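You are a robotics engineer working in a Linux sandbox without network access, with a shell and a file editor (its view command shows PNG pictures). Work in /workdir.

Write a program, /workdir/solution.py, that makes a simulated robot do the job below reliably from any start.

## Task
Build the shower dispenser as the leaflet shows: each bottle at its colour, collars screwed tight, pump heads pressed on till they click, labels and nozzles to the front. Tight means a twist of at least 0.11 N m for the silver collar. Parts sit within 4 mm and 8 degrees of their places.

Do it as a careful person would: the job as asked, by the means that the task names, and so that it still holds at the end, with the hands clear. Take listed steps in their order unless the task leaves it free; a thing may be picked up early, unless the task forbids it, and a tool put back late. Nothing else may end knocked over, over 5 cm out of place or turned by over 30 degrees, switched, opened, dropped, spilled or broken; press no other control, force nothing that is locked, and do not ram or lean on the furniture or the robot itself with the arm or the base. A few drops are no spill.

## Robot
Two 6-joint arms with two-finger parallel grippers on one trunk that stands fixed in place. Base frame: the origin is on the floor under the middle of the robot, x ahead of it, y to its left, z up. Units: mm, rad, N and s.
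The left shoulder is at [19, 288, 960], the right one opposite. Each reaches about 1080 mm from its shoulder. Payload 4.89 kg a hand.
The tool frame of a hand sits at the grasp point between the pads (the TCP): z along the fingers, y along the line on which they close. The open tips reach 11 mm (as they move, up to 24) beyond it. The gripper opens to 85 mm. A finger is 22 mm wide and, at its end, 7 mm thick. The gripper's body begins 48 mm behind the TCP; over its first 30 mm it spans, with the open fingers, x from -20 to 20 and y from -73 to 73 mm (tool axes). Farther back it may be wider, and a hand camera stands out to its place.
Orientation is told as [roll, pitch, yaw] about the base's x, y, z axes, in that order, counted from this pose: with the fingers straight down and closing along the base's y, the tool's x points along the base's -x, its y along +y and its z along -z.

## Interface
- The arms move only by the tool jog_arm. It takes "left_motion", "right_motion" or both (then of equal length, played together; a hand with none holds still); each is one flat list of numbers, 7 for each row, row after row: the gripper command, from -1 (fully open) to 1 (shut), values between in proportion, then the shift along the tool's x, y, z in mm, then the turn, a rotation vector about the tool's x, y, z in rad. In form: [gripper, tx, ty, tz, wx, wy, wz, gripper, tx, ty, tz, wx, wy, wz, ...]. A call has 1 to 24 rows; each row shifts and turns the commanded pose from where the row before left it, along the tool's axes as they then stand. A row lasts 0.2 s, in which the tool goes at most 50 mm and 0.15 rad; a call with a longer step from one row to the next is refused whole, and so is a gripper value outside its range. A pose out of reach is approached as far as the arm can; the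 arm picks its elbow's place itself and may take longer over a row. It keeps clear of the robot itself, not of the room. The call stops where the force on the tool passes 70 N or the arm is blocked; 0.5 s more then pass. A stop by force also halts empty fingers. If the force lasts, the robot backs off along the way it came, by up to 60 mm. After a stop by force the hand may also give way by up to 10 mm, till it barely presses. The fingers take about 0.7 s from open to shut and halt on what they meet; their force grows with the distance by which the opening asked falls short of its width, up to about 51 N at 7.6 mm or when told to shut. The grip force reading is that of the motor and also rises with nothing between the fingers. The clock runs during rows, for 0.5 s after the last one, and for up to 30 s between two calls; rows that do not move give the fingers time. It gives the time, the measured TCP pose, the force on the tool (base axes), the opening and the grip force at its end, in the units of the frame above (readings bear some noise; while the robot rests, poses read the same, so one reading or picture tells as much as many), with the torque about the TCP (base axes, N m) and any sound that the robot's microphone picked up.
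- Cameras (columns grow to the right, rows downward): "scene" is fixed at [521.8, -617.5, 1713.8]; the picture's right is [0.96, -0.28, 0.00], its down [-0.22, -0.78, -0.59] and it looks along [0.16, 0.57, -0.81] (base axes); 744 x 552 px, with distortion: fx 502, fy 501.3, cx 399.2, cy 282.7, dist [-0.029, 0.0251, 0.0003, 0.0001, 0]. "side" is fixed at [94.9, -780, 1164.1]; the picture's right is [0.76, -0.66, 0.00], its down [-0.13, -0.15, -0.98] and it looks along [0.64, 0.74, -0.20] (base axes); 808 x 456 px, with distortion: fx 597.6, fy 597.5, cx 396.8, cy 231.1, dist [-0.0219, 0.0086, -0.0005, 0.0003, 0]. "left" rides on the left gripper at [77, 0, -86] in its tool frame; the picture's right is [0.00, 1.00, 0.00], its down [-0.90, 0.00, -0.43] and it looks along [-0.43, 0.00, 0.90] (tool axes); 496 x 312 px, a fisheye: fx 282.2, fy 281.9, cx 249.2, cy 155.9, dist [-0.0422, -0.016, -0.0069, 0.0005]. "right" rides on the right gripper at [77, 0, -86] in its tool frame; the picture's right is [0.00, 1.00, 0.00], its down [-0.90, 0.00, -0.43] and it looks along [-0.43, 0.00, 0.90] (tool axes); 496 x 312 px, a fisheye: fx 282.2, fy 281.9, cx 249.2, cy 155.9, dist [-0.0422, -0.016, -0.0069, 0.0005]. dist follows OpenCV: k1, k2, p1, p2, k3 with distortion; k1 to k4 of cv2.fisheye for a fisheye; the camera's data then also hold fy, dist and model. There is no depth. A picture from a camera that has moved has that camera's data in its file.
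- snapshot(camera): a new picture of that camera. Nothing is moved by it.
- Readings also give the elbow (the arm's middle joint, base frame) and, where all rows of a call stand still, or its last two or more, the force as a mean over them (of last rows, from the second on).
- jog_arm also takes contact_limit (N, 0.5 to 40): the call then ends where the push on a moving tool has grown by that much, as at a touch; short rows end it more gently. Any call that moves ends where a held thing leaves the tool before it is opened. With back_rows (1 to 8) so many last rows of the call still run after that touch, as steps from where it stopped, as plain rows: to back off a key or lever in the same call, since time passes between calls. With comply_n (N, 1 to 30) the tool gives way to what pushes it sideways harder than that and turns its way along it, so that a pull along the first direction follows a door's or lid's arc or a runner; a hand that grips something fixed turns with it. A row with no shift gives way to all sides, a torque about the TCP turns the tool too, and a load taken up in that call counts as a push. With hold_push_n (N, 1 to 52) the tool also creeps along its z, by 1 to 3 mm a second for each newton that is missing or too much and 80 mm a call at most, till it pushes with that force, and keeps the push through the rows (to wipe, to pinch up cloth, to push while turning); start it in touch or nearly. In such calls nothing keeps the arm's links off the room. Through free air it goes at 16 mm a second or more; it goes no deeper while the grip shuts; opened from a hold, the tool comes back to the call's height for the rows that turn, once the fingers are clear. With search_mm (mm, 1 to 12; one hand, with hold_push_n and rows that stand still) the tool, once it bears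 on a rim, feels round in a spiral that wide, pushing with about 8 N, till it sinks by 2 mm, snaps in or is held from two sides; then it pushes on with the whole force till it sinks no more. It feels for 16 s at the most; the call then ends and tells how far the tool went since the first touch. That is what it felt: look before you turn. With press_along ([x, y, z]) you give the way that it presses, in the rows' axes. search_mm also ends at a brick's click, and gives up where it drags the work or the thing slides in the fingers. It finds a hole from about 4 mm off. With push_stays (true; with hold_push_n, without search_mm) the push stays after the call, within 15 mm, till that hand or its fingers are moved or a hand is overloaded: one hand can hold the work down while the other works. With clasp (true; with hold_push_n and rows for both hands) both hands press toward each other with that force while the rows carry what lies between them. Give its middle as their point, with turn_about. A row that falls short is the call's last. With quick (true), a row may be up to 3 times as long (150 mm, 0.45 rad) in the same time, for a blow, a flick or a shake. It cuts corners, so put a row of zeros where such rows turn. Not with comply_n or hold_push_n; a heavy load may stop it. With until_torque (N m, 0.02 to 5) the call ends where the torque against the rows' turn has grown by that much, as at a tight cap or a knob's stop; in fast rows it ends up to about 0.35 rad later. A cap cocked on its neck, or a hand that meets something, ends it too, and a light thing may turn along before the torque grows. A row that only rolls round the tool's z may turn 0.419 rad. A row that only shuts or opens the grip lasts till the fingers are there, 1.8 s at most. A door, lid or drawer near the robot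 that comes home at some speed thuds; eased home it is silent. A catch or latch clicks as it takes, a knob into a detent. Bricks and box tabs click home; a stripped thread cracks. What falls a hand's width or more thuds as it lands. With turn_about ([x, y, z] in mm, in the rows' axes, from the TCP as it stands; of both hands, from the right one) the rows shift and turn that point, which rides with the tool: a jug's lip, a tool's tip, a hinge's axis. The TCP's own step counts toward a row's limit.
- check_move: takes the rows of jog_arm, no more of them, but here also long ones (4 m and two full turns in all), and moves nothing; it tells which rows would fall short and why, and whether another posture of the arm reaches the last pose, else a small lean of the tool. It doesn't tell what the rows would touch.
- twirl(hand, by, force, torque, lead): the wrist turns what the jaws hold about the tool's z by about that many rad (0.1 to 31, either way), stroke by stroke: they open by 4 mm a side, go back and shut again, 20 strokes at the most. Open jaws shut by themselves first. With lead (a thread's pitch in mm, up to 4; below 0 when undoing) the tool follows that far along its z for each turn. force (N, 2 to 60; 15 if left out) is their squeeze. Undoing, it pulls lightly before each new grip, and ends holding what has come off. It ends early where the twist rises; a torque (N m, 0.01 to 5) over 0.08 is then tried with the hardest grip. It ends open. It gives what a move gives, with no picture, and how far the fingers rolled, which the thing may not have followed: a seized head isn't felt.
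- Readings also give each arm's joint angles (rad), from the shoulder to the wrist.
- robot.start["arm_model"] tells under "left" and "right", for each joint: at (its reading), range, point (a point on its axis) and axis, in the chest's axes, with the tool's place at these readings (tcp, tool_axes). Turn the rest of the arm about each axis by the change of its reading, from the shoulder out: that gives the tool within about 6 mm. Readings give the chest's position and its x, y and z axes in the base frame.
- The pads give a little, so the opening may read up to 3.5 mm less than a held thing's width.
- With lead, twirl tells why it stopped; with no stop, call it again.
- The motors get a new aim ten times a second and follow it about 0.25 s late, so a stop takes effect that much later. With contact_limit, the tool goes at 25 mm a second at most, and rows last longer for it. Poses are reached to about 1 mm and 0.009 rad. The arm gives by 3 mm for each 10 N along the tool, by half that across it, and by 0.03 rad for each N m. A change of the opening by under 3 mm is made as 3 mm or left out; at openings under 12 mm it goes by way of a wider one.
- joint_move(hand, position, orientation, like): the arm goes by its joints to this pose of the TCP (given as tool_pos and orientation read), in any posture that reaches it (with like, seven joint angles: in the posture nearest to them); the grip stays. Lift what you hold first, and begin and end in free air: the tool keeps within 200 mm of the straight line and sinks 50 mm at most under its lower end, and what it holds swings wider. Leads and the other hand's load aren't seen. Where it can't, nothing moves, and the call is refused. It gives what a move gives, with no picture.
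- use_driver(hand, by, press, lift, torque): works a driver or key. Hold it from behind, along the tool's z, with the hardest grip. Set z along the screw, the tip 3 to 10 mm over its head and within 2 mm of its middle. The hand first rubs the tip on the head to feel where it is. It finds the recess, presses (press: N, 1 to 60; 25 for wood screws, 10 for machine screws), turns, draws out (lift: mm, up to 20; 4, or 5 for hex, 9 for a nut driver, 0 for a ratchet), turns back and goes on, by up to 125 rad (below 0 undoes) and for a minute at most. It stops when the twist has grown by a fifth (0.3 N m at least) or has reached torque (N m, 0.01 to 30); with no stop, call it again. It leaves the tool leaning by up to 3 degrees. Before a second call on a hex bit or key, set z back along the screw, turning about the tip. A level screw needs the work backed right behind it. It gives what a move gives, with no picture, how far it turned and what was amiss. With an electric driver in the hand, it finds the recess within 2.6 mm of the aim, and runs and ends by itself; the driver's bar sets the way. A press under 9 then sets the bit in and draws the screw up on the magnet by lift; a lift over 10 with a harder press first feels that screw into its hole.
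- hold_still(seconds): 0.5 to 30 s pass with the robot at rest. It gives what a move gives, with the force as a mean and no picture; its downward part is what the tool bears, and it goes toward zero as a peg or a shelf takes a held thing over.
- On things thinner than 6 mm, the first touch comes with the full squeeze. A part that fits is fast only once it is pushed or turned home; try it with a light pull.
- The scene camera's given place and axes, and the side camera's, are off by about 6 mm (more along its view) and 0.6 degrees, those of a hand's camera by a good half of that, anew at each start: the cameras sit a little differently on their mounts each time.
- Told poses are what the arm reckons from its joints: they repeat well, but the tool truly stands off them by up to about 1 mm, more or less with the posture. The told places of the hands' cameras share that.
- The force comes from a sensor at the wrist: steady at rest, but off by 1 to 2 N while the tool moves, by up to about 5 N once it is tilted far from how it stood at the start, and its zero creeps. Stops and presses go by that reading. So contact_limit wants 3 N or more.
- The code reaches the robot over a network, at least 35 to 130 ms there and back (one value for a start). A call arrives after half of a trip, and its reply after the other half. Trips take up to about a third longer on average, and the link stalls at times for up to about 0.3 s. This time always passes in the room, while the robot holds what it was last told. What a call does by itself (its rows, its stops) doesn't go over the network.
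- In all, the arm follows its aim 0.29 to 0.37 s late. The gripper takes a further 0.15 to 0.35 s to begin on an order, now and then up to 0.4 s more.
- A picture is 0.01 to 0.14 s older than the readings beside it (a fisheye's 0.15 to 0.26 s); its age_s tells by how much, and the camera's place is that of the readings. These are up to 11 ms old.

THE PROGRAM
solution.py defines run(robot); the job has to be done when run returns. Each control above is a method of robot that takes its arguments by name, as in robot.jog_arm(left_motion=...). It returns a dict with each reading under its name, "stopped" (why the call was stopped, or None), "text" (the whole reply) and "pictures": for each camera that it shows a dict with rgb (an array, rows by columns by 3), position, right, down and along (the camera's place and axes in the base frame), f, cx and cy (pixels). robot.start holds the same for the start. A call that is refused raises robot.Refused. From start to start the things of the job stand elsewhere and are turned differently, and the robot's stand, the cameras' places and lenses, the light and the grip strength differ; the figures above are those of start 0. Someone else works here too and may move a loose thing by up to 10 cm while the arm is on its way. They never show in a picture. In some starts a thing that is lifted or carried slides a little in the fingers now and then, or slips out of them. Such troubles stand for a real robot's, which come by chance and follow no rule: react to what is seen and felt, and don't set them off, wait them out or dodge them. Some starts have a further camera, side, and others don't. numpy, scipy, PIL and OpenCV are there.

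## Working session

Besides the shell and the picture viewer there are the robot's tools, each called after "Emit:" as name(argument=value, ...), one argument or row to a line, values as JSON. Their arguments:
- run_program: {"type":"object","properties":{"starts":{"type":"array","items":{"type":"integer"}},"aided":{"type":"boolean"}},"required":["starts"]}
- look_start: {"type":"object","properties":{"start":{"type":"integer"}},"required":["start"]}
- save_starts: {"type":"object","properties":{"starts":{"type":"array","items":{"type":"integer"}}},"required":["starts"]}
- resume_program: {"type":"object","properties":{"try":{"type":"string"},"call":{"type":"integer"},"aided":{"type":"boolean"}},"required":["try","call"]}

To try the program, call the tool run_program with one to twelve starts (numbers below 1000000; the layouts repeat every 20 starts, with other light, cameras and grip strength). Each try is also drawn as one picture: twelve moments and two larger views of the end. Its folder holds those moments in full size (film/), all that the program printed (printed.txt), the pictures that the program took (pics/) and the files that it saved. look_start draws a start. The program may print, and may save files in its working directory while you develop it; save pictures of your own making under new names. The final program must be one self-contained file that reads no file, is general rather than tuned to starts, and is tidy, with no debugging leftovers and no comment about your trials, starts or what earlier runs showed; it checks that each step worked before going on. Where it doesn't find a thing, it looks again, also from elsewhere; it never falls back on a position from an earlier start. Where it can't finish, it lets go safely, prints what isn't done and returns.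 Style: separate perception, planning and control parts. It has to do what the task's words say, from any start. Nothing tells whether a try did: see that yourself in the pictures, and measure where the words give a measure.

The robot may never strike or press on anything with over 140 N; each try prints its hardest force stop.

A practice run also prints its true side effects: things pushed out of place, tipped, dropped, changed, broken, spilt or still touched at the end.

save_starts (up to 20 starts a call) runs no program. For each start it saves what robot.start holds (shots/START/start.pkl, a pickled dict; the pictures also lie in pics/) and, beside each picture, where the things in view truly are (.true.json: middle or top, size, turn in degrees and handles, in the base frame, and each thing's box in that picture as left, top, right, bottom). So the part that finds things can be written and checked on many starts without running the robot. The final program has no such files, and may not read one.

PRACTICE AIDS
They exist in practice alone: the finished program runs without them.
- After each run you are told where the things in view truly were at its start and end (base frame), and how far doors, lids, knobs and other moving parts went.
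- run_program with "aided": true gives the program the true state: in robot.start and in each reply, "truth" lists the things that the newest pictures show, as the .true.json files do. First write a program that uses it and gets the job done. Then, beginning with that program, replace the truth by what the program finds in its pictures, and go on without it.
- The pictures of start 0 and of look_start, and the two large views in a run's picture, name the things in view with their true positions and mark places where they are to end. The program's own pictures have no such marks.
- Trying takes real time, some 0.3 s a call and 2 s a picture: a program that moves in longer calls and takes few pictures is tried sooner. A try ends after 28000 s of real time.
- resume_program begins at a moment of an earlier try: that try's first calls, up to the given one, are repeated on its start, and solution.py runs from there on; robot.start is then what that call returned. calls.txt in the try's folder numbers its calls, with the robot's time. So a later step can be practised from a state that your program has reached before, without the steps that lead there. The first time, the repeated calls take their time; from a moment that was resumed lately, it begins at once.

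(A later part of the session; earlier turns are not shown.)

Emit:
run_program(
  starts=[212,213,214,215,216,217,218,219,220,221],
)

```text
start 212: the program ran to its end; ended at 834 s after 432 calls; force stops 0; side effects: none; picture: runs/037_start212/film.png
truly, at the start (base frame, mm): dispenser caddy middle [630.0, 26.0, 857.0], turned 28.0 degrees; green shampoo bottle middle [672.0, 275.0, 899.0], turned -84.0 degrees; white pump middle [707.0, -130.0, 906.0], turned -94.0 degrees; purple conditioner bottle middle [671.0, 431.0, 899.0], turned 153.0 degrees; white pump middle [702.0, -210.0, 906.0], turned -94.0 degrees; orange body wash bottle middle [664.0, 354.0, 899.0], turned -84.0 degrees; white pump middle [697.0, -290.0, 906.0], turned -94.0 degrees; black lock plate middle [575.0, 346.0, 857.0], turned -84.0 degrees; silver collar middle [650.0, -127.0, 855.0], turned -94.0 degrees; black pump head middle [590.0, -124.0, 856.0], turned -4.0 degrees; silver collar middle [632.0, -184.0, 855.0], turned 43.0 degrees; black pump head middle [585.0, -204.0, 856.0], turned -4.0 degrees; silver collar middle [640.0, -287.0, 855.0], turned -94.0 degrees; black pump head middle [556.0, -290.0, 856.0], turned -105.0 degrees; pump board middle [640.0, -206.0, 878.0], turned -94.0 degrees; wax pot's bail middle [825.0, -380.0, 899.0], turned to -0.0 degrees (shut 0.0, open 180.0)
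truly, at the end (base frame, mm): dispenser caddy middle [613.0, 71.0, 857.0], turned -91.0 degrees; green shampoo bottle middle [614.0, 132.0, 901.0], turned -92.0 degrees; white pump middle [614.0, 132.0, 921.0], turned -93.0 degrees; purple conditioner bottle middle [613.0, 71.0, 901.0], turned -93.0 degrees; white pump middle [613.0, 71.0, 921.0], turned -97.0 degrees; orange body wash bottle middle [612.0, 11.0, 901.0], turned -93.0 degrees; white pump middle [612.0, 11.0, 921.0], turned -96.0 degrees; black lock plate middle [612.0, 72.0, 935.0], turned -91.0 degrees; silver collar middle [614.0, 132.0, 950.0], turned -124.0 degrees; black pump head middle [603.0, 131.0, 978.0], turned -90.0 degrees; silver collar middle [613.0, 71.0, 950.0], turned 68.0 degrees; black pump head middle [601.0, 71.0, 978.0], turned -88.0 degrees; silver collar middle [612.0, 11.0, 950.0], turned -95.0 degrees; black pump head middle [601.0, 11.0, 978.0], turned -90.0 degrees; bottle board middle [625.0, 351.0, 846.0], turned -84.0 degrees
truly, parts that move: wax pot's bail turns from 0 (shut) to 180 (open) degrees: -0 at the start, -0 to -0 on the way, -0 at the end; make-up drawer slides from 0 (shut) to 360 (open) mm: 0 at the start, 0 to 0 on the way, 0 at the end; UV steriliser start button slides from 0 (shut) to 2 (open) mm: -0 at the start, -0 to -0 on the way, -0 at the end; UV steriliser lid turns from 0 (shut) to 105 (open) degrees: -0 at the start, -0 to -0 on the way, -0 at the end; nail drawer slides from 0 (shut) to 360 (open) mm: 0 at the start, 0 to 0 on the way, 0 at the end
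Turning a nozzle to the front.
Turning a nozzle to the front.
The dispenser is built.

start 213: the program ran to its end; ended at 1226 s after 558 calls; force stops 0; side effects: none; picture: runs/037_start213/film.png
truly, at the start (base frame, mm): dispenser caddy middle [591.0, 16.0, 857.0], turned 168.0 degrees; green shampoo bottle middle [622.0, 160.0, 899.0], turned -85.0 degrees; white pump middle [642.0, -200.0, 906.0], turned -94.0 degrees; purple conditioner bottle middle [607.0, 337.0, 899.0], turned -174.0 degrees; white pump middle [637.0, -280.0, 906.0], turned -94.0 degrees; orange body wash bottle middle [630.0, 255.0, 899.0], turned 28.0 degrees; white pump middle [632.0, -360.0, 906.0], turned -94.0 degrees; black lock plate middle [525.0, 232.0, 857.0], turned -85.0 degrees; silver collar middle [586.0, -196.0, 855.0], turned -94.0 degrees; black pump head middle [526.0, -193.0, 856.0], turned -4.0 degrees; silver collar middle [580.0, -276.0, 855.0], turned -94.0 degrees; black pump head middle [520.0, -273.0, 856.0], turned -4.0 degrees; silver collar middle [575.0, -356.0, 855.0], turned -94.0 degrees; black pump head middle [515.0, -353.0, 856.0], turned -4.0 degrees; pump board middle [575.0, -276.0, 878.0], turned -94.0 degrees; bottle board middle [575.0, 236.0, 846.0], turned -85.0 degrees
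truly, at the end (base frame, mm): dispenser caddy middle [554.0, -20.0, 857.0], turned -90.0 degrees; green shampoo bottle middle [554.0, 40.0, 901.0], turned -92.0 degrees; white pump middle [554.0, 40.0, 921.0], turned -91.0 degrees; purple conditioner bottle middle [555.0, -20.0, 901.0], turned -92.0 degrees; white pump middle [555.0, -19.0, 921.0], turned -106.0 degrees; orange body wash bottle middle [555.0, -80.0, 901.0], turned -92.0 degrees; white pump middle [555.0, -79.0, 921.0], turned -100.0 degrees; black lock plate middle [553.0, -19.0, 935.0], turned -89.0 degrees; silver collar middle [554.0, 40.0, 950.0], turned -92.0 degrees; black pump head middle [543.0, 40.0, 978.0], turned -89.0 degrees; silver collar middle [555.0, -20.0, 950.0], turned -95.0 degrees; black pump head middle [544.0, -19.0, 978.0], turned -90.0 degrees; silver collar middle [555.0, -80.0, 950.0], turned -95.0 degrees; black pump head middle [543.0, -80.0, 978.0], turned -87.0 degrees; pump board middle [575.0, -276.0, 878.0], turned -93.0 degrees; wax pot's bail middle [775.0, -480.0, 899.0], turned to -0.0 degrees (shut 0.0, open 180.0)
truly, parts that move: wax pot's bail turns from 0 (shut) to 180 (open) degrees: -0 at the start, -0 to -0 on the way, -0 at the end; UV steriliser start button slides from 0 (shut) to 2 (open) mm: -0 at the start, -0 to -0 on the way, -0 at the end; UV steriliser lid turns from 0 (shut) to 105 (open) degrees: -0 at the start, -0 to -0 on the way, -0 at the end; steamer nozzle turns from 0 (shut) to 30 (open) degrees: -0 at the start, -0 to -0 on the way, -0 at the end; nail drawer slides from 0 (shut) to 360 (open) mm: 0 at the start, 0 to 0 on the way, 0 at the end
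Turning a nozzle to the front.
Starting anew: the pump head slipped out of the fingers.
Setting the pump head down to take it anew.
Setting the pump head down to take it anew.
Starting anew: the pump head could not be taken.
Starting anew: the pump head could not be taken.
Setting the pump head down to take it anew.
The dispenser is built.

start 214: the program ran to its end; ended at 750 s after 381 calls; force stops 0; side effects: none; picture: runs/037_start214/film.png
truly, at the start (base frame, mm): dispenser caddy middle [684.0, -26.0, 857.0], turned 47.0 degrees; green shampoo bottle middle [724.0, 190.0, 899.0], turned -94.0 degrees; white pump middle [754.0, -227.0, 906.0], turned -93.0 degrees; purple conditioner bottle middle [718.0, 364.0, 899.0], turned 59.0 degrees; white pump middle [749.0, -307.0, 906.0], turned -93.0 degrees; orange body wash bottle middle [729.0, 270.0, 899.0], turned -94.0 degrees; white pump middle [744.0, -387.0, 906.0], turned -93.0 degrees; black lock plate middle [639.0, 276.0, 857.0], turned -94.0 degrees; silver collar middle [697.0, -223.0, 855.0], turned -93.0 degrees; black pump head middle [634.0, -219.0, 856.0], turned -165.0 degrees; silver collar middle [692.0, -303.0, 855.0], turned -93.0 degrees; black pump head middle [618.0, -287.0, 856.0], turned 176.0 degrees; silver collar middle [688.0, -383.0, 855.0], turned -93.0 degrees; black pump head middle [622.0, -377.0, 856.0], turned -141.0 degrees; bottle board middle [689.0, 273.0, 846.0], turned -94.0 degrees; pump board middle [687.0, -303.0, 878.0], turned -93.0 degrees
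truly, at the end (base frame, mm): dispenser caddy middle [670.0, -14.0, 857.0], turned -91.0 degrees; green shampoo bottle middle [671.0, 46.0, 901.0], turned -93.0 degrees; white pump middle [672.0, 45.0, 921.0], turned -92.0 degrees; purple conditioner bottle middle [671.0, -15.0, 901.0], turned -93.0 degrees; white pump middle [671.0, -15.0, 921.0], turned -85.0 degrees; orange body wash bottle middle [670.0, -74.0, 901.0], turned -93.0 degrees; white pump middle [670.0, -75.0, 921.0], turned -95.0 degrees; black lock plate middle [671.0, -14.0, 935.0], turned -90.0 degrees; silver collar middle [671.0, 46.0, 950.0], turned -93.0 degrees; black pump head middle [660.0, 45.0, 978.0], turned -91.0 degrees; silver collar middle [671.0, -15.0, 950.0], turned -92.0 degrees; black pump head middle [659.0, -74.0, 978.0], turned -92.0 degrees; silver collar middle [670.0, -74.0, 950.0], turned -93.0 degrees; black pump head middle [660.0, -15.0, 978.0], turned -91.0 degrees; pump board middle [683.0, -304.0, 878.0], turned -93.0 degrees
truly, parts that move: UV steriliser start button slides from 0 (shut) to 2 (open) mm: -0 at the start, -0 to -0 on the way, -0 at the end; wax pot's bail turns from 0 (shut) to 180 (open) degrees: -0 at the start, -0 to -0 on the way, -0 at the end; make-up drawer slides from 0 (shut) to 360 (open) mm: 0 at the start, 0 to 0 on the way, 0 at the end; UV steriliser lid turns from 0 (shut) to 105 (open) degrees: -0 at the start, -0 to -0 on the way, -0 at the end; steamer nozzle turns from 0 (shut) to 30 (open) degrees: -0 at the start, -0 to -0 on the way, -0 at the end; nail drawer slides from 0 (shut) to 360 (open) mm: 0 at the start, 0 to 0 on the way, 0 at the end
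The dispenser is built.

start 215: the program ran to its end; ended at 773 s after 389 calls; force stops 0; side effects: none; picture: runs/037_start215/film.png
truly, at the start (base frame, mm): dispenser caddy middle [681.0, -18.0, 857.0], turned -113.0 degrees; green shampoo bottle middle [721.0, 183.0, 899.0], turned -86.0 degrees; white pump middle [755.0, -213.0, 906.0], turned -93.0 degrees; purple conditioner bottle middle [709.0, 342.0, 899.0], turned -86.0 degrees; white pump middle [750.0, -293.0, 906.0], turned -93.0 degrees; orange body wash bottle middle [715.0, 263.0, 899.0], turned -86.0 degrees; white pump middle [745.0, -372.0, 906.0], turned -93.0 degrees; black lock plate middle [625.0, 256.0, 857.0], turned -86.0 degrees; silver collar middle [698.0, -209.0, 855.0], turned -93.0 degrees; black pump head middle [638.0, -207.0, 856.0], turned -3.0 degrees; silver collar middle [693.0, -289.0, 855.0], turned -93.0 degrees; black pump head middle [633.0, -287.0, 856.0], turned -3.0 degrees; silver collar middle [688.0, -369.0, 855.0], turned -93.0 degrees; black pump head middle [628.0, -366.0, 856.0], turned -3.0 degrees; pump board middle [688.0, -289.0, 878.0], turned -93.0 degrees; bottle board middle [675.0, 260.0, 846.0], turned -86.0 degrees
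truly, at the end (base frame, mm): dispenser caddy middle [662.0, -16.0, 857.0], turned -90.0 degrees; green shampoo bottle middle [662.0, 45.0, 901.0], turned -92.0 degrees; white pump middle [662.0, 45.0, 921.0], turned -96.0 degrees; purple conditioner bottle middle [663.0, -16.0, 901.0], turned -90.0 degrees; white pump middle [662.0, -16.0, 921.0], turned -93.0 degrees; orange body wash bottle middle [663.0, -76.0, 901.0], turned -92.0 degrees; white pump middle [662.0, -76.0, 921.0], turned -86.0 degrees; black lock plate middle [663.0, -15.0, 935.0], turned -90.0 degrees; silver collar middle [662.0, 45.0, 950.0], turned -94.0 degrees; black pump head middle [651.0, 45.0, 978.0], turned -88.0 degrees; silver collar middle [663.0, -16.0, 950.0], turned -93.0 degrees; black pump head middle [651.0, -16.0, 978.0], turned -88.0 degrees; silver collar middle [663.0, -76.0, 950.0], turned -89.0 degrees; black pump head middle [651.0, -77.0, 978.0], turned -88.0 degrees; pump board middle [688.0, -289.0, 878.0], turned -93.0 degrees
truly, parts that move: wax pot's bail turns from 0 (shut) to 180 (open) degrees: -0 at the start, -0 to -0 on the way, -0 at the end; make-up drawer slides from 0 (shut) to 360 (open) mm: 0 at the start, 0 to 0 on the way, 0 at the end; UV steriliser start button slides from 0 (shut) to 2 (open) mm: -0 at the start, -0 to -0 on the way, -0 at the end; steamer nozzle turns from 0 (shut) to 30 (open) degrees: -0 at the start, -0 to -0 on the way, -0 at the end; nail drawer slides from 0 (shut) to 360 (open) mm: 0 at the start, 0 to 0 on the way, 0 at the end
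The dispenser is built.

start 216: the program ran to its end; ended at 781 s after 385 calls; force stops 0; side effects: none; picture: runs/037_start216/film.png
truly, at the start (base frame, mm): dispenser caddy middle [681.0, -62.0, 857.0], turned -34.0 degrees; green shampoo bottle middle [736.0, 168.0, 899.0], turned -83.0 degrees; white pump middle [758.0, -234.0, 906.0], turned -86.0 degrees; purple conditioner bottle middle [716.0, 327.0, 899.0], turned -83.0 degrees; white pump middle [763.0, -314.0, 906.0], turned -86.0 degrees; orange body wash bottle middle [726.0, 248.0, 899.0], turned -83.0 degrees; white pump middle [769.0, -394.0, 906.0], turned -86.0 degrees; black lock plate middle [637.0, 237.0, 857.0], turned -83.0 degrees; silver collar middle [701.0, -238.0, 855.0], turned -86.0 degrees; black pump head middle [641.0, -243.0, 856.0], turned 4.0 degrees; silver collar middle [707.0, -318.0, 855.0], turned -86.0 degrees; black pump head middle [646.0, -322.0, 856.0], turned 111.0 degrees; silver collar middle [712.0, -398.0, 855.0], turned -86.0 degrees; black pump head middle [633.0, -410.0, 856.0], turned -138.0 degrees; pump board middle [702.0, -318.0, 878.0], turned -86.0 degrees; bottle board middle [686.0, 243.0, 846.0], turned -83.0 degrees
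truly, at the end (base frame, mm): dispenser caddy middle [675.0, -38.0, 857.0], turned -90.0 degrees; green shampoo bottle middle [675.0, 22.0, 901.0], turned -92.0 degrees; white pump middle [675.0, 22.0, 921.0], turned -101.0 degrees; purple conditioner bottle middle [675.0, -37.0, 901.0], turned -93.0 degrees; white pump middle [674.0, -38.0, 921.0], turned -88.0 degrees; orange body wash bottle middle [674.0, -97.0, 901.0], turned -93.0 degrees; white pump middle [674.0, -98.0, 921.0], turned -93.0 degrees; black lock plate middle [674.0, -36.0, 935.0], turned -91.0 degrees; silver collar middle [675.0, 22.0, 950.0], turned -91.0 degrees; black pump head middle [664.0, 22.0, 978.0], turned -89.0 degrees; silver collar middle [675.0, -37.0, 950.0], turned -86.0 degrees; black pump head middle [663.0, -38.0, 978.0], turned -90.0 degrees; silver collar middle [674.0, -97.0, 950.0], turned -87.0 degrees; black pump head middle [663.0, -98.0, 978.0], turned -89.0 degrees; pump board middle [696.0, -324.0, 878.0], turned -86.0 degrees
truly, parts that move: wax pot's bail turns from 0 (shut) to 180 (open) degrees: -0 at the start, -0 to -0 on the way, -0 at the end; make-up drawer slides from 0 (shut) to 360 (open) mm: 0 at the start, 0 to 0 on the way, 0 at the end; UV steriliser start button slides from 0 (shut) to 2 (open) mm: -0 at the start, -0 to -0 on the way, -0 at the end; steamer nozzle turns from 0 (shut) to 30 (open) degrees: -0 at the start, -0 to -0 on the way, -0 at the end; nail drawer slides from 0 (shut) to 360 (open) mm: 0 at the start, 0 to 0 on the way, 0 at the end
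The dispenser is built.

start 217: the program ran to its end; ended at 770 s after 387 calls; force stops 0; side effects: none; picture: runs/037_start217/film.png
truly, at the start (base frame, mm): dispenser caddy middle [680.0, 73.0, 857.0], turned -75.0 degrees; green shampoo bottle middle [731.0, 290.0, 899.0], turned -92.0 degrees; white pump middle [747.0, -115.0, 906.0], turned -90.0 degrees; purple conditioner bottle middle [737.0, 450.0, 899.0], turned -92.0 degrees; white pump middle [747.0, -195.0, 906.0], turned -90.0 degrees; orange body wash bottle middle [734.0, 370.0, 899.0], turned -92.0 degrees; white pump middle [747.0, -275.0, 906.0], turned -90.0 degrees; black lock plate middle [644.0, 373.0, 857.0], turned -92.0 degrees; silver collar middle [690.0, -116.0, 855.0], turned -90.0 degrees; black pump head middle [630.0, -117.0, 856.0], turned 0.0 degrees; silver collar middle [690.0, -196.0, 855.0], turned -90.0 degrees; black pump head middle [630.0, -197.0, 856.0], turned 0.0 degrees; silver collar middle [690.0, -276.0, 855.0], turned -90.0 degrees; black pump head middle [623.0, -268.0, 856.0], turned 67.0 degrees; pump board middle [685.0, -196.0, 878.0], turned -90.0 degrees; bottle board middle [694.0, 371.0, 846.0], turned -92.0 degrees
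truly, at the end (base frame, mm): dispenser caddy middle [660.0, 70.0, 857.0], turned -90.0 degrees; green shampoo bottle middle [660.0, 130.0, 901.0], turned -93.0 degrees; white pump middle [660.0, 130.0, 921.0], turned -95.0 degrees; purple conditioner bottle middle [659.0, 70.0, 901.0], turned -92.0 degrees; white pump middle [659.0, 70.0, 921.0], turned -72.0 degrees; orange body wash bottle middle [659.0, 10.0, 901.0], turned -93.0 degrees; white pump middle [659.0, 10.0, 921.0], turned -94.0 degrees; black lock plate middle [659.0, 71.0, 935.0], turned -90.0 degrees; silver collar middle [660.0, 130.0, 950.0], turned -89.0 degrees; black pump head middle [649.0, 130.0, 978.0], turned -90.0 degrees; silver collar middle [659.0, 70.0, 950.0], turned -88.0 degrees; black pump head middle [648.0, 70.0, 978.0], turned -90.0 degrees; silver collar middle [659.0, 10.0, 950.0], turned -89.0 degrees; black pump head middle [648.0, 10.0, 978.0], turned -90.0 degrees; bottle board middle [694.0, 371.0, 846.0], turned -92.0 degrees
truly, parts that move: wax pot's bail turns from 0 (shut) to 180 (open) degrees: -0 at the start, -0 to -0 on the way, -0 at the end; UV steriliser start button slides from 0 (shut) to 2 (open) mm: -0 at the start, -0 to -0 on the way, -0 at the end; UV steriliser lid turns from 0 (shut) to 105 (open) degrees: -0 at the start, -0 to -0 on the way, -0 at the end; steamer nozzle turns from 0 (shut) to 30 (open) degrees: -0 at the start, -0 to -0 on the way, -0 at the end; nail drawer slides from 0 (shut) to 360 (open) mm: 0 at the start, 0 to 0 on the way, 0 at the end
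The dispenser is built.

start 218: the program ran to its end; ended at 804 s after 409 calls; force stops 0; side effects: none; picture: runs/037_start218/film.png
truly, at the start (base frame, mm): dispenser caddy middle [755.0, 138.0, 857.0], turned -81.0 degrees; green shampoo bottle middle [773.0, 315.0, 899.0], turned -92.0 degrees; white pump middle [790.0, -61.0, 906.0], turned -85.0 degrees; purple conditioner bottle middle [796.0, 473.0, 899.0], turned 150.0 degrees; white pump middle [797.0, -141.0, 906.0], turned -85.0 degrees; orange body wash bottle middle [776.0, 394.0, 899.0], turned -92.0 degrees; white pump middle [804.0, -220.0, 906.0], turned -85.0 degrees; black lock plate middle [686.0, 398.0, 857.0], turned -92.0 degrees; silver collar middle [733.0, -66.0, 855.0], turned -85.0 degrees; black pump head middle [678.0, -65.0, 856.0], turned -60.0 degrees; silver collar middle [740.0, -146.0, 855.0], turned -85.0 degrees; black pump head middle [681.0, -152.0, 856.0], turned 5.0 degrees; silver collar middle [748.0, -225.0, 855.0], turned -85.0 degrees; black pump head middle [693.0, -241.0, 856.0], turned -105.0 degrees; pump board middle [735.0, -146.0, 878.0], turned -85.0 degrees; bottle board middle [736.0, 396.0, 846.0], turned -92.0 degrees
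truly, at the end (base frame, mm): dispenser caddy middle [666.0, 105.0, 857.0], turned -90.0 degrees; green shampoo bottle middle [666.0, 164.0, 901.0], turned -93.0 degrees; white pump middle [666.0, 164.0, 921.0], turned -87.0 degrees; purple conditioner bottle middle [666.0, 104.0, 901.0], turned -93.0 degrees; white pump middle [666.0, 104.0, 921.0], turned -85.0 degrees; orange body wash bottle middle [666.0, 45.0, 901.0], turned -93.0 degrees; white pump middle [666.0, 45.0, 921.0], turned -72.0 degrees; black lock plate middle [665.0, 105.0, 935.0], turned -90.0 degrees; silver collar middle [666.0, 164.0, 950.0], turned -80.0 degrees; black pump head middle [655.0, 163.0, 978.0], turned -89.0 degrees; silver collar middle [666.0, 104.0, 950.0], turned -89.0 degrees; black pump head middle [654.0, 104.0, 978.0], turned -89.0 degrees; silver collar middle [666.0, 45.0, 950.0], turned -85.0 degrees; black pump head middle [655.0, 45.0, 978.0], turned -89.0 degrees; bottle board middle [736.0, 396.0, 846.0], turned -92.0 degrees
truly, parts that move: wax pot's bail turns from 0 (shut) to 180 (open) degrees: -0 at the start, -0 to -0 on the way, -0 at the end; make-up drawer slides from 0 (shut) to 360 (open) mm: 0 at the start, 0 to 0 on the way, 0 at the end; UV steriliser start button slides from 0 (shut) to 2 (open) mm: -0 at the start, -0 to -0 on the way, -0 at the end; UV steriliser lid turns from 0 (shut) to 105 (open) degrees: -0 at the start, -0 to -0 on the way, -0 at the end; steamer nozzle turns from 0 (shut) to 30 (open) degrees: -0 at the start, -0 to -0 on the way, -0 at the end; nail drawer slides from 0 (shut) to 360 (open) mm: 0 at the start, 0 to 0 on the way, 0 at the end
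Starting anew: the pump head slipped out of the fingers.
The dispenser is built.

start 219: the program ran to its end; ended at 771 s after 398 calls; force stops 0; side effects: none; picture: runs/037_start219/film.png
truly, at the start (base frame, mm): dispenser caddy middle [639.0, 24.0, 857.0], turned 65.0 degrees; green shampoo bottle middle [675.0, 223.0, 899.0], turned -84.0 degrees; white pump middle [711.0, -159.0, 906.0], turned -90.0 degrees; purple conditioner bottle middle [640.0, 392.0, 899.0], turned 130.0 degrees; white pump middle [710.0, -239.0, 906.0], turned -90.0 degrees; orange body wash bottle middle [667.0, 302.0, 899.0], turned -84.0 degrees; white pump middle [710.0, -319.0, 906.0], turned -90.0 degrees; black lock plate middle [577.0, 293.0, 857.0], turned -84.0 degrees; silver collar middle [654.0, -159.0, 855.0], turned -90.0 degrees; black pump head middle [594.0, -160.0, 856.0], turned 0.0 degrees; silver collar middle [653.0, -239.0, 855.0], turned -90.0 degrees; black pump head middle [593.0, -240.0, 856.0], turned 0.0 degrees; silver collar middle [653.0, -319.0, 855.0], turned -90.0 degrees; black pump head middle [593.0, -320.0, 856.0], turned 0.0 degrees; bottle board middle [627.0, 298.0, 846.0], turned -84.0 degrees; UV steriliser start button middle [793.0, 300.0, 868.0], slid to -0.0 (shut 0.0, open 2.0)
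truly, at the end (base frame, mm): dispenser caddy middle [618.0, 29.0, 857.0], turned -91.0 degrees; green shampoo bottle middle [619.0, 89.0, 901.0], turned -92.0 degrees; white pump middle [619.0, 89.0, 921.0], turned -92.0 degrees; purple conditioner bottle middle [618.0, 29.0, 901.0], turned -93.0 degrees; white pump middle [617.0, 29.0, 921.0], turned -93.0 degrees; orange body wash bottle middle [617.0, -31.0, 901.0], turned -94.0 degrees; white pump middle [616.0, -31.0, 921.0], turned -97.0 degrees; black lock plate middle [618.0, 29.0, 935.0], turned -91.0 degrees; silver collar middle [619.0, 89.0, 950.0], turned -94.0 degrees; black pump head middle [608.0, 89.0, 978.0], turned -90.0 degrees; silver collar middle [618.0, 29.0, 950.0], turned -91.0 degrees; black pump head middle [606.0, 29.0, 978.0], turned -90.0 degrees; silver collar middle [617.0, -31.0, 950.0], turned -96.0 degrees; black pump head middle [605.0, -31.0, 978.0], turned -90.0 degrees; bottle board middle [627.0, 298.0, 846.0], turned -84.0 degrees
truly, parts that move: UV steriliser start button slides from 0 (shut) to 2 (open) mm: -0 at the start, -0 to -0 on the way, -0 at the end; wax pot's bail turns from 0 (shut) to 180 (open) degrees: -0 at the start, -0 to -0 on the way, -0 at the end; UV steriliser lid turns from 0 (shut) to 105 (open) degrees: -0 at the start, -0 to -0 on the way, -0 at the end; steamer nozzle turns from 0 (shut) to 30 (open) degrees: -0 at the start, -0 to -0 on the way, -0 at the end; nail drawer slides from 0 (shut) to 360 (open) mm: 0 at the start, 0 to 0 on the way, 0 at the end
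The dispenser is built.

start 220: the program ran to its end; ended at 757 s after 383 calls; force stops 0; side effects: none; picture: runs/037_start220/film.png
truly, at the start (base frame, mm): dispenser caddy middle [703.0, -110.0, 857.0], turned 138.0 degrees; green shampoo bottle middle [740.0, 135.0, 899.0], turned -84.0 degrees; white pump middle [747.0, -275.0, 906.0], turned -90.0 degrees; purple conditioner bottle middle [722.0, 294.0, 899.0], turned -84.0 degrees; white pump middle [747.0, -355.0, 906.0], turned -90.0 degrees; orange body wash bottle middle [719.0, 230.0, 899.0], turned 89.0 degrees; white pump middle [747.0, -435.0, 906.0], turned -90.0 degrees; black lock plate middle [641.0, 204.0, 857.0], turned -84.0 degrees; silver collar middle [690.0, -275.0, 855.0], turned -90.0 degrees; black pump head middle [628.0, -295.0, 856.0], turned -6.0 degrees; silver collar middle [690.0, -355.0, 855.0], turned -90.0 degrees; black pump head middle [630.0, -356.0, 856.0], turned 0.0 degrees; silver collar middle [690.0, -435.0, 855.0], turned -90.0 degrees; black pump head middle [630.0, -436.0, 856.0], turned 0.0 degrees; pump board middle [685.0, -355.0, 878.0], turned -90.0 degrees; bottle board middle [691.0, 210.0, 846.0], turned -84.0 degrees
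truly, at the end (base frame, mm): dispenser caddy middle [668.0, -72.0, 857.0], turned -90.0 degrees; green shampoo bottle middle [668.0, -12.0, 901.0], turned -93.0 degrees; white pump middle [667.0, -12.0, 921.0], turned -64.0 degrees; purple conditioner bottle middle [668.0, -71.0, 901.0], turned -92.0 degrees; white pump middle [668.0, -71.0, 921.0], turned -84.0 degrees; orange body wash bottle middle [668.0, -131.0, 901.0], turned -92.0 degrees; white pump middle [668.0, -132.0, 921.0], turned -92.0 degrees; black lock plate middle [667.0, -72.0, 935.0], turned -90.0 degrees; silver collar middle [668.0, -12.0, 950.0], turned -96.0 degrees; black pump head middle [656.0, -12.0, 978.0], turned -90.0 degrees; silver collar middle [668.0, -71.0, 950.0], turned -90.0 degrees; black pump head middle [657.0, -72.0, 978.0], turned -89.0 degrees; silver collar middle [668.0, -131.0, 950.0], turned -99.0 degrees; black pump head middle [656.0, -132.0, 978.0], turned -90.0 degrees; pump board middle [685.0, -355.0, 878.0], turned -90.0 degrees
truly, parts that move: wax pot's bail turns from 0 (shut) to 180 (open) degrees: -0 at the start, -0 to -0 on the way, -0 at the end; make-up drawer slides from 0 (shut) to 360 (open) mm: 0 at the start, 0 to 0 on the way, 0 at the end; UV steriliser start button slides from 0 (shut) to 2 (open) mm: -0 at the start, -0 to -0 on the way, -0 at the end; UV steriliser lid turns from 0 (shut) to 105 (open) degrees: -0 at the start, -0 to -0 on the way, -0 at the end; heated roller set switch turns from 0 (shut) to 14 (open) degrees: -0 at the start, -0 to -0 on the way, -0 at the end; nail drawer slides from 0 (shut) to 360 (open) mm: 0 at the start, 0 to 0 on the way, 0 at the end
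The dispenser is built.

start 221: the program ran to its end; ended at 929 s after 464 calls; force stops 0; side effects: none; picture: runs/037_start221/film.png
truly, at the start (base frame, mm): dispenser caddy middle [723.0, 110.0, 857.0], turned -96.0 degrees; green shampoo bottle middle [793.0, 347.0, 899.0], turned -89.0 degrees; white pump middle [807.0, -79.0, 906.0], turned -96.0 degrees; purple conditioner bottle middle [789.0, 507.0, 899.0], turned -89.0 degrees; white pump middle [798.0, -158.0, 906.0], turned -96.0 degrees; orange body wash bottle middle [791.0, 427.0, 899.0], turned -89.0 degrees; white pump middle [790.0, -238.0, 906.0], turned -96.0 degrees; black lock plate middle [701.0, 425.0, 857.0], turned -89.0 degrees; silver collar middle [751.0, -73.0, 855.0], turned -96.0 degrees; black pump head middle [691.0, -67.0, 856.0], turned -6.0 degrees; silver collar middle [742.0, -152.0, 855.0], turned -96.0 degrees; black pump head middle [682.0, -147.0, 856.0], turned -6.0 degrees; silver collar middle [733.0, -232.0, 855.0], turned -96.0 degrees; black pump head middle [673.0, -226.0, 856.0], turned -6.0 degrees; pump board middle [737.0, -151.0, 878.0], turned -96.0 degrees
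truly, at the end (base frame, mm): dispenser caddy middle [675.0, 98.0, 857.0], turned -90.0 degrees; green shampoo bottle middle [675.0, 158.0, 901.0], turned -91.0 degrees; white pump middle [674.0, 158.0, 921.0], turned -82.0 degrees; purple conditioner bottle middle [675.0, 98.0, 901.0], turned -93.0 degrees; white pump middle [675.0, 98.0, 921.0], turned -100.0 degrees; orange body wash bottle middle [674.0, 38.0, 901.0], turned -93.0 degrees; white pump middle [674.0, 38.0, 921.0], turned -97.0 degrees; black lock plate middle [675.0, 99.0, 935.0], turned -90.0 degrees; silver collar middle [675.0, 158.0, 950.0], turned -92.0 degrees; black pump head middle [663.0, 158.0, 978.0], turned -90.0 degrees; silver collar middle [675.0, 98.0, 950.0], turned -96.0 degrees; black pump head middle [664.0, 98.0, 978.0], turned -89.0 degrees; silver collar middle [674.0, 38.0, 950.0], turned -96.0 degrees; black pump head middle [662.0, 37.0, 978.0], turned -88.0 degrees; bottle board middle [751.0, 426.0, 846.0], turned -89.0 degrees
truly, parts that move: wax pot's bail turns from 0 (shut) to 180 (open) degrees: -0 at the start, -0 to -0 on the way, -0 at the end; UV steriliser start button slides from 0 (shut) to 2 (open) mm: -0 at the start, -0 to -0 on the way, -0 at the end; UV steriliser lid turns from 0 (shut) to 105 (open) degrees: -0 at the start, -0 to -0 on the way, -0 at the end; steamer nozzle turns from 0 (shut) to 30 (open) degrees: -0 at the start, -0 to -0 on the way, -0 at the end; nail drawer slides from 0 (shut) to 360 (open) mm: 0 at the start, 0 to 0 on the way, 0 at the end
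Turning a nozzle to the front.
Starting anew: the pump head slipped out of the fingers.
Setting the pump head down to take it anew.
Setting the pump head down to take it anew.
The dispenser is built.
```

```bash
cd /workdir && cmp solution.py dev/sol_037.py && for d in runs/037_start*; do cmp -s solution.py $d/solution.py && echo "$d same file: $(sort $d/printed.txt | uniq -c | tr -s ' ' | tr '\n' ';')"; done
```

```text
runs/037_start212 same file:  1 The dispenser is built.; 2 Turning a nozzle to the front.;
runs/037_start213 same file:  3 Setting the pump head down to take it anew.; 2 Starting anew: the pump head could not be taken.; 1 Starting anew: the pump head slipped out of the fingers.; 1 The dispenser is built.; 1 Turning a nozzle to the front.;
runs/037_start214 same file:  1 The dispenser is built.;
runs/037_start215 same file:  1 The dispenser is built.;
runs/037_start216 same file:  1 The dispenser is built.;
runs/037_start217 same file:  1 The dispenser is built.;
runs/037_start218 same file:  1 Starting anew: the pump head slipped out of the fingers.; 1 The dispenser is built.;
runs/037_start219 same file:  1 The dispenser is built.;
runs/037_start220 same file:  1 The dispenser is built.;
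runs/037_start221 same file:  2 Setting the pump head down to take it anew.; 1 Starting anew: the pump head slipped out of the fingers.; 1 The dispenser is built.; 1 Turning a nozzle to the front.;
```

View /workdir/runs/037_start213/film.png

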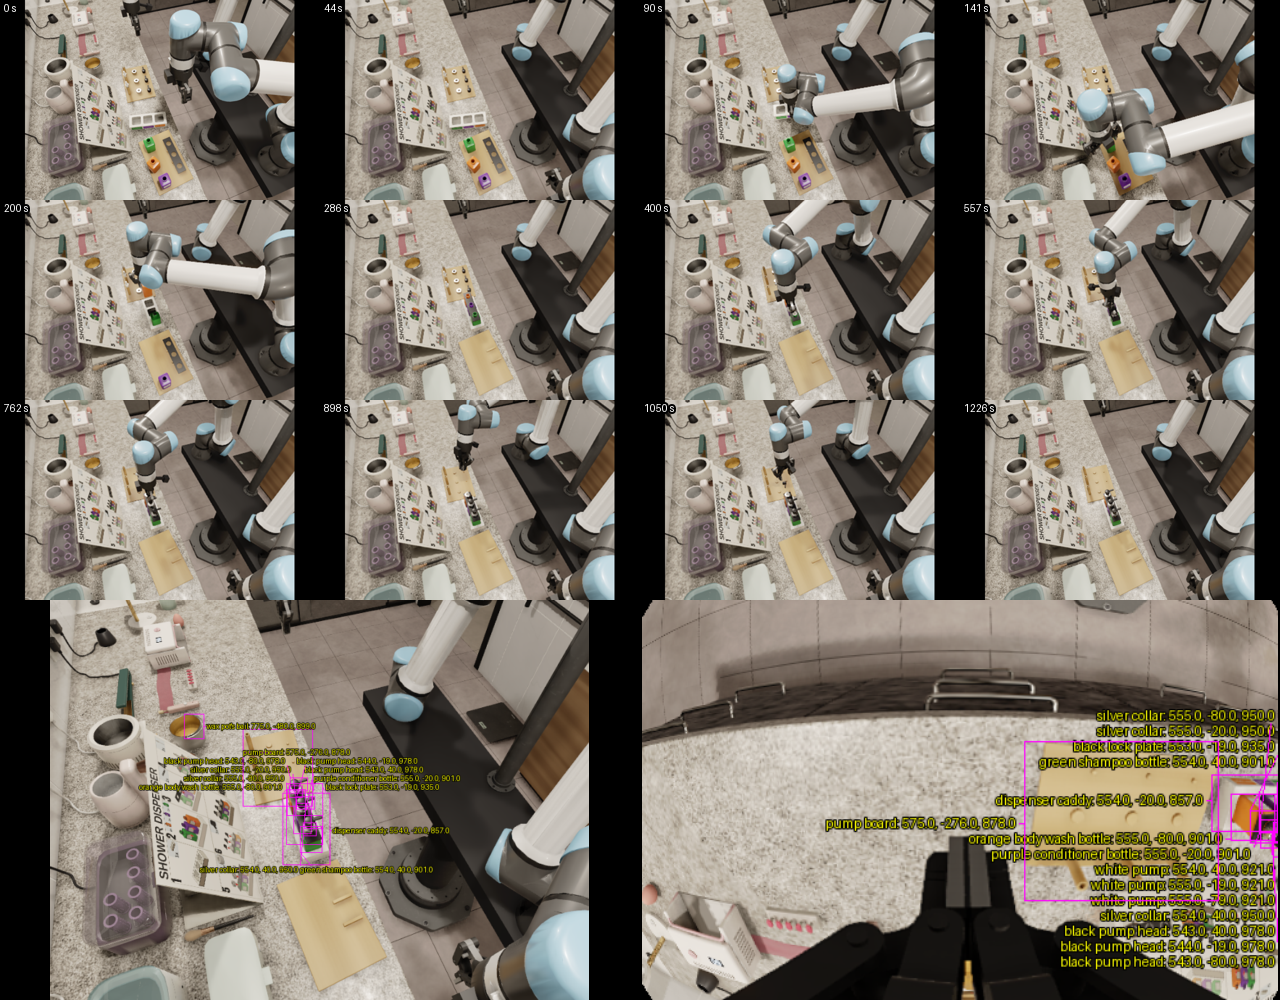

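```bash
cd /workdir && cmp solution.py dev/sol_037.py && echo identical && python3 -m py_compile solution.py && echo compiles && wc -l solution.py && grep -nE "open\(|pickle|truth|imread|np\.load" solution.py | head
```

```text
identical
compiles
2132 solution.py
```

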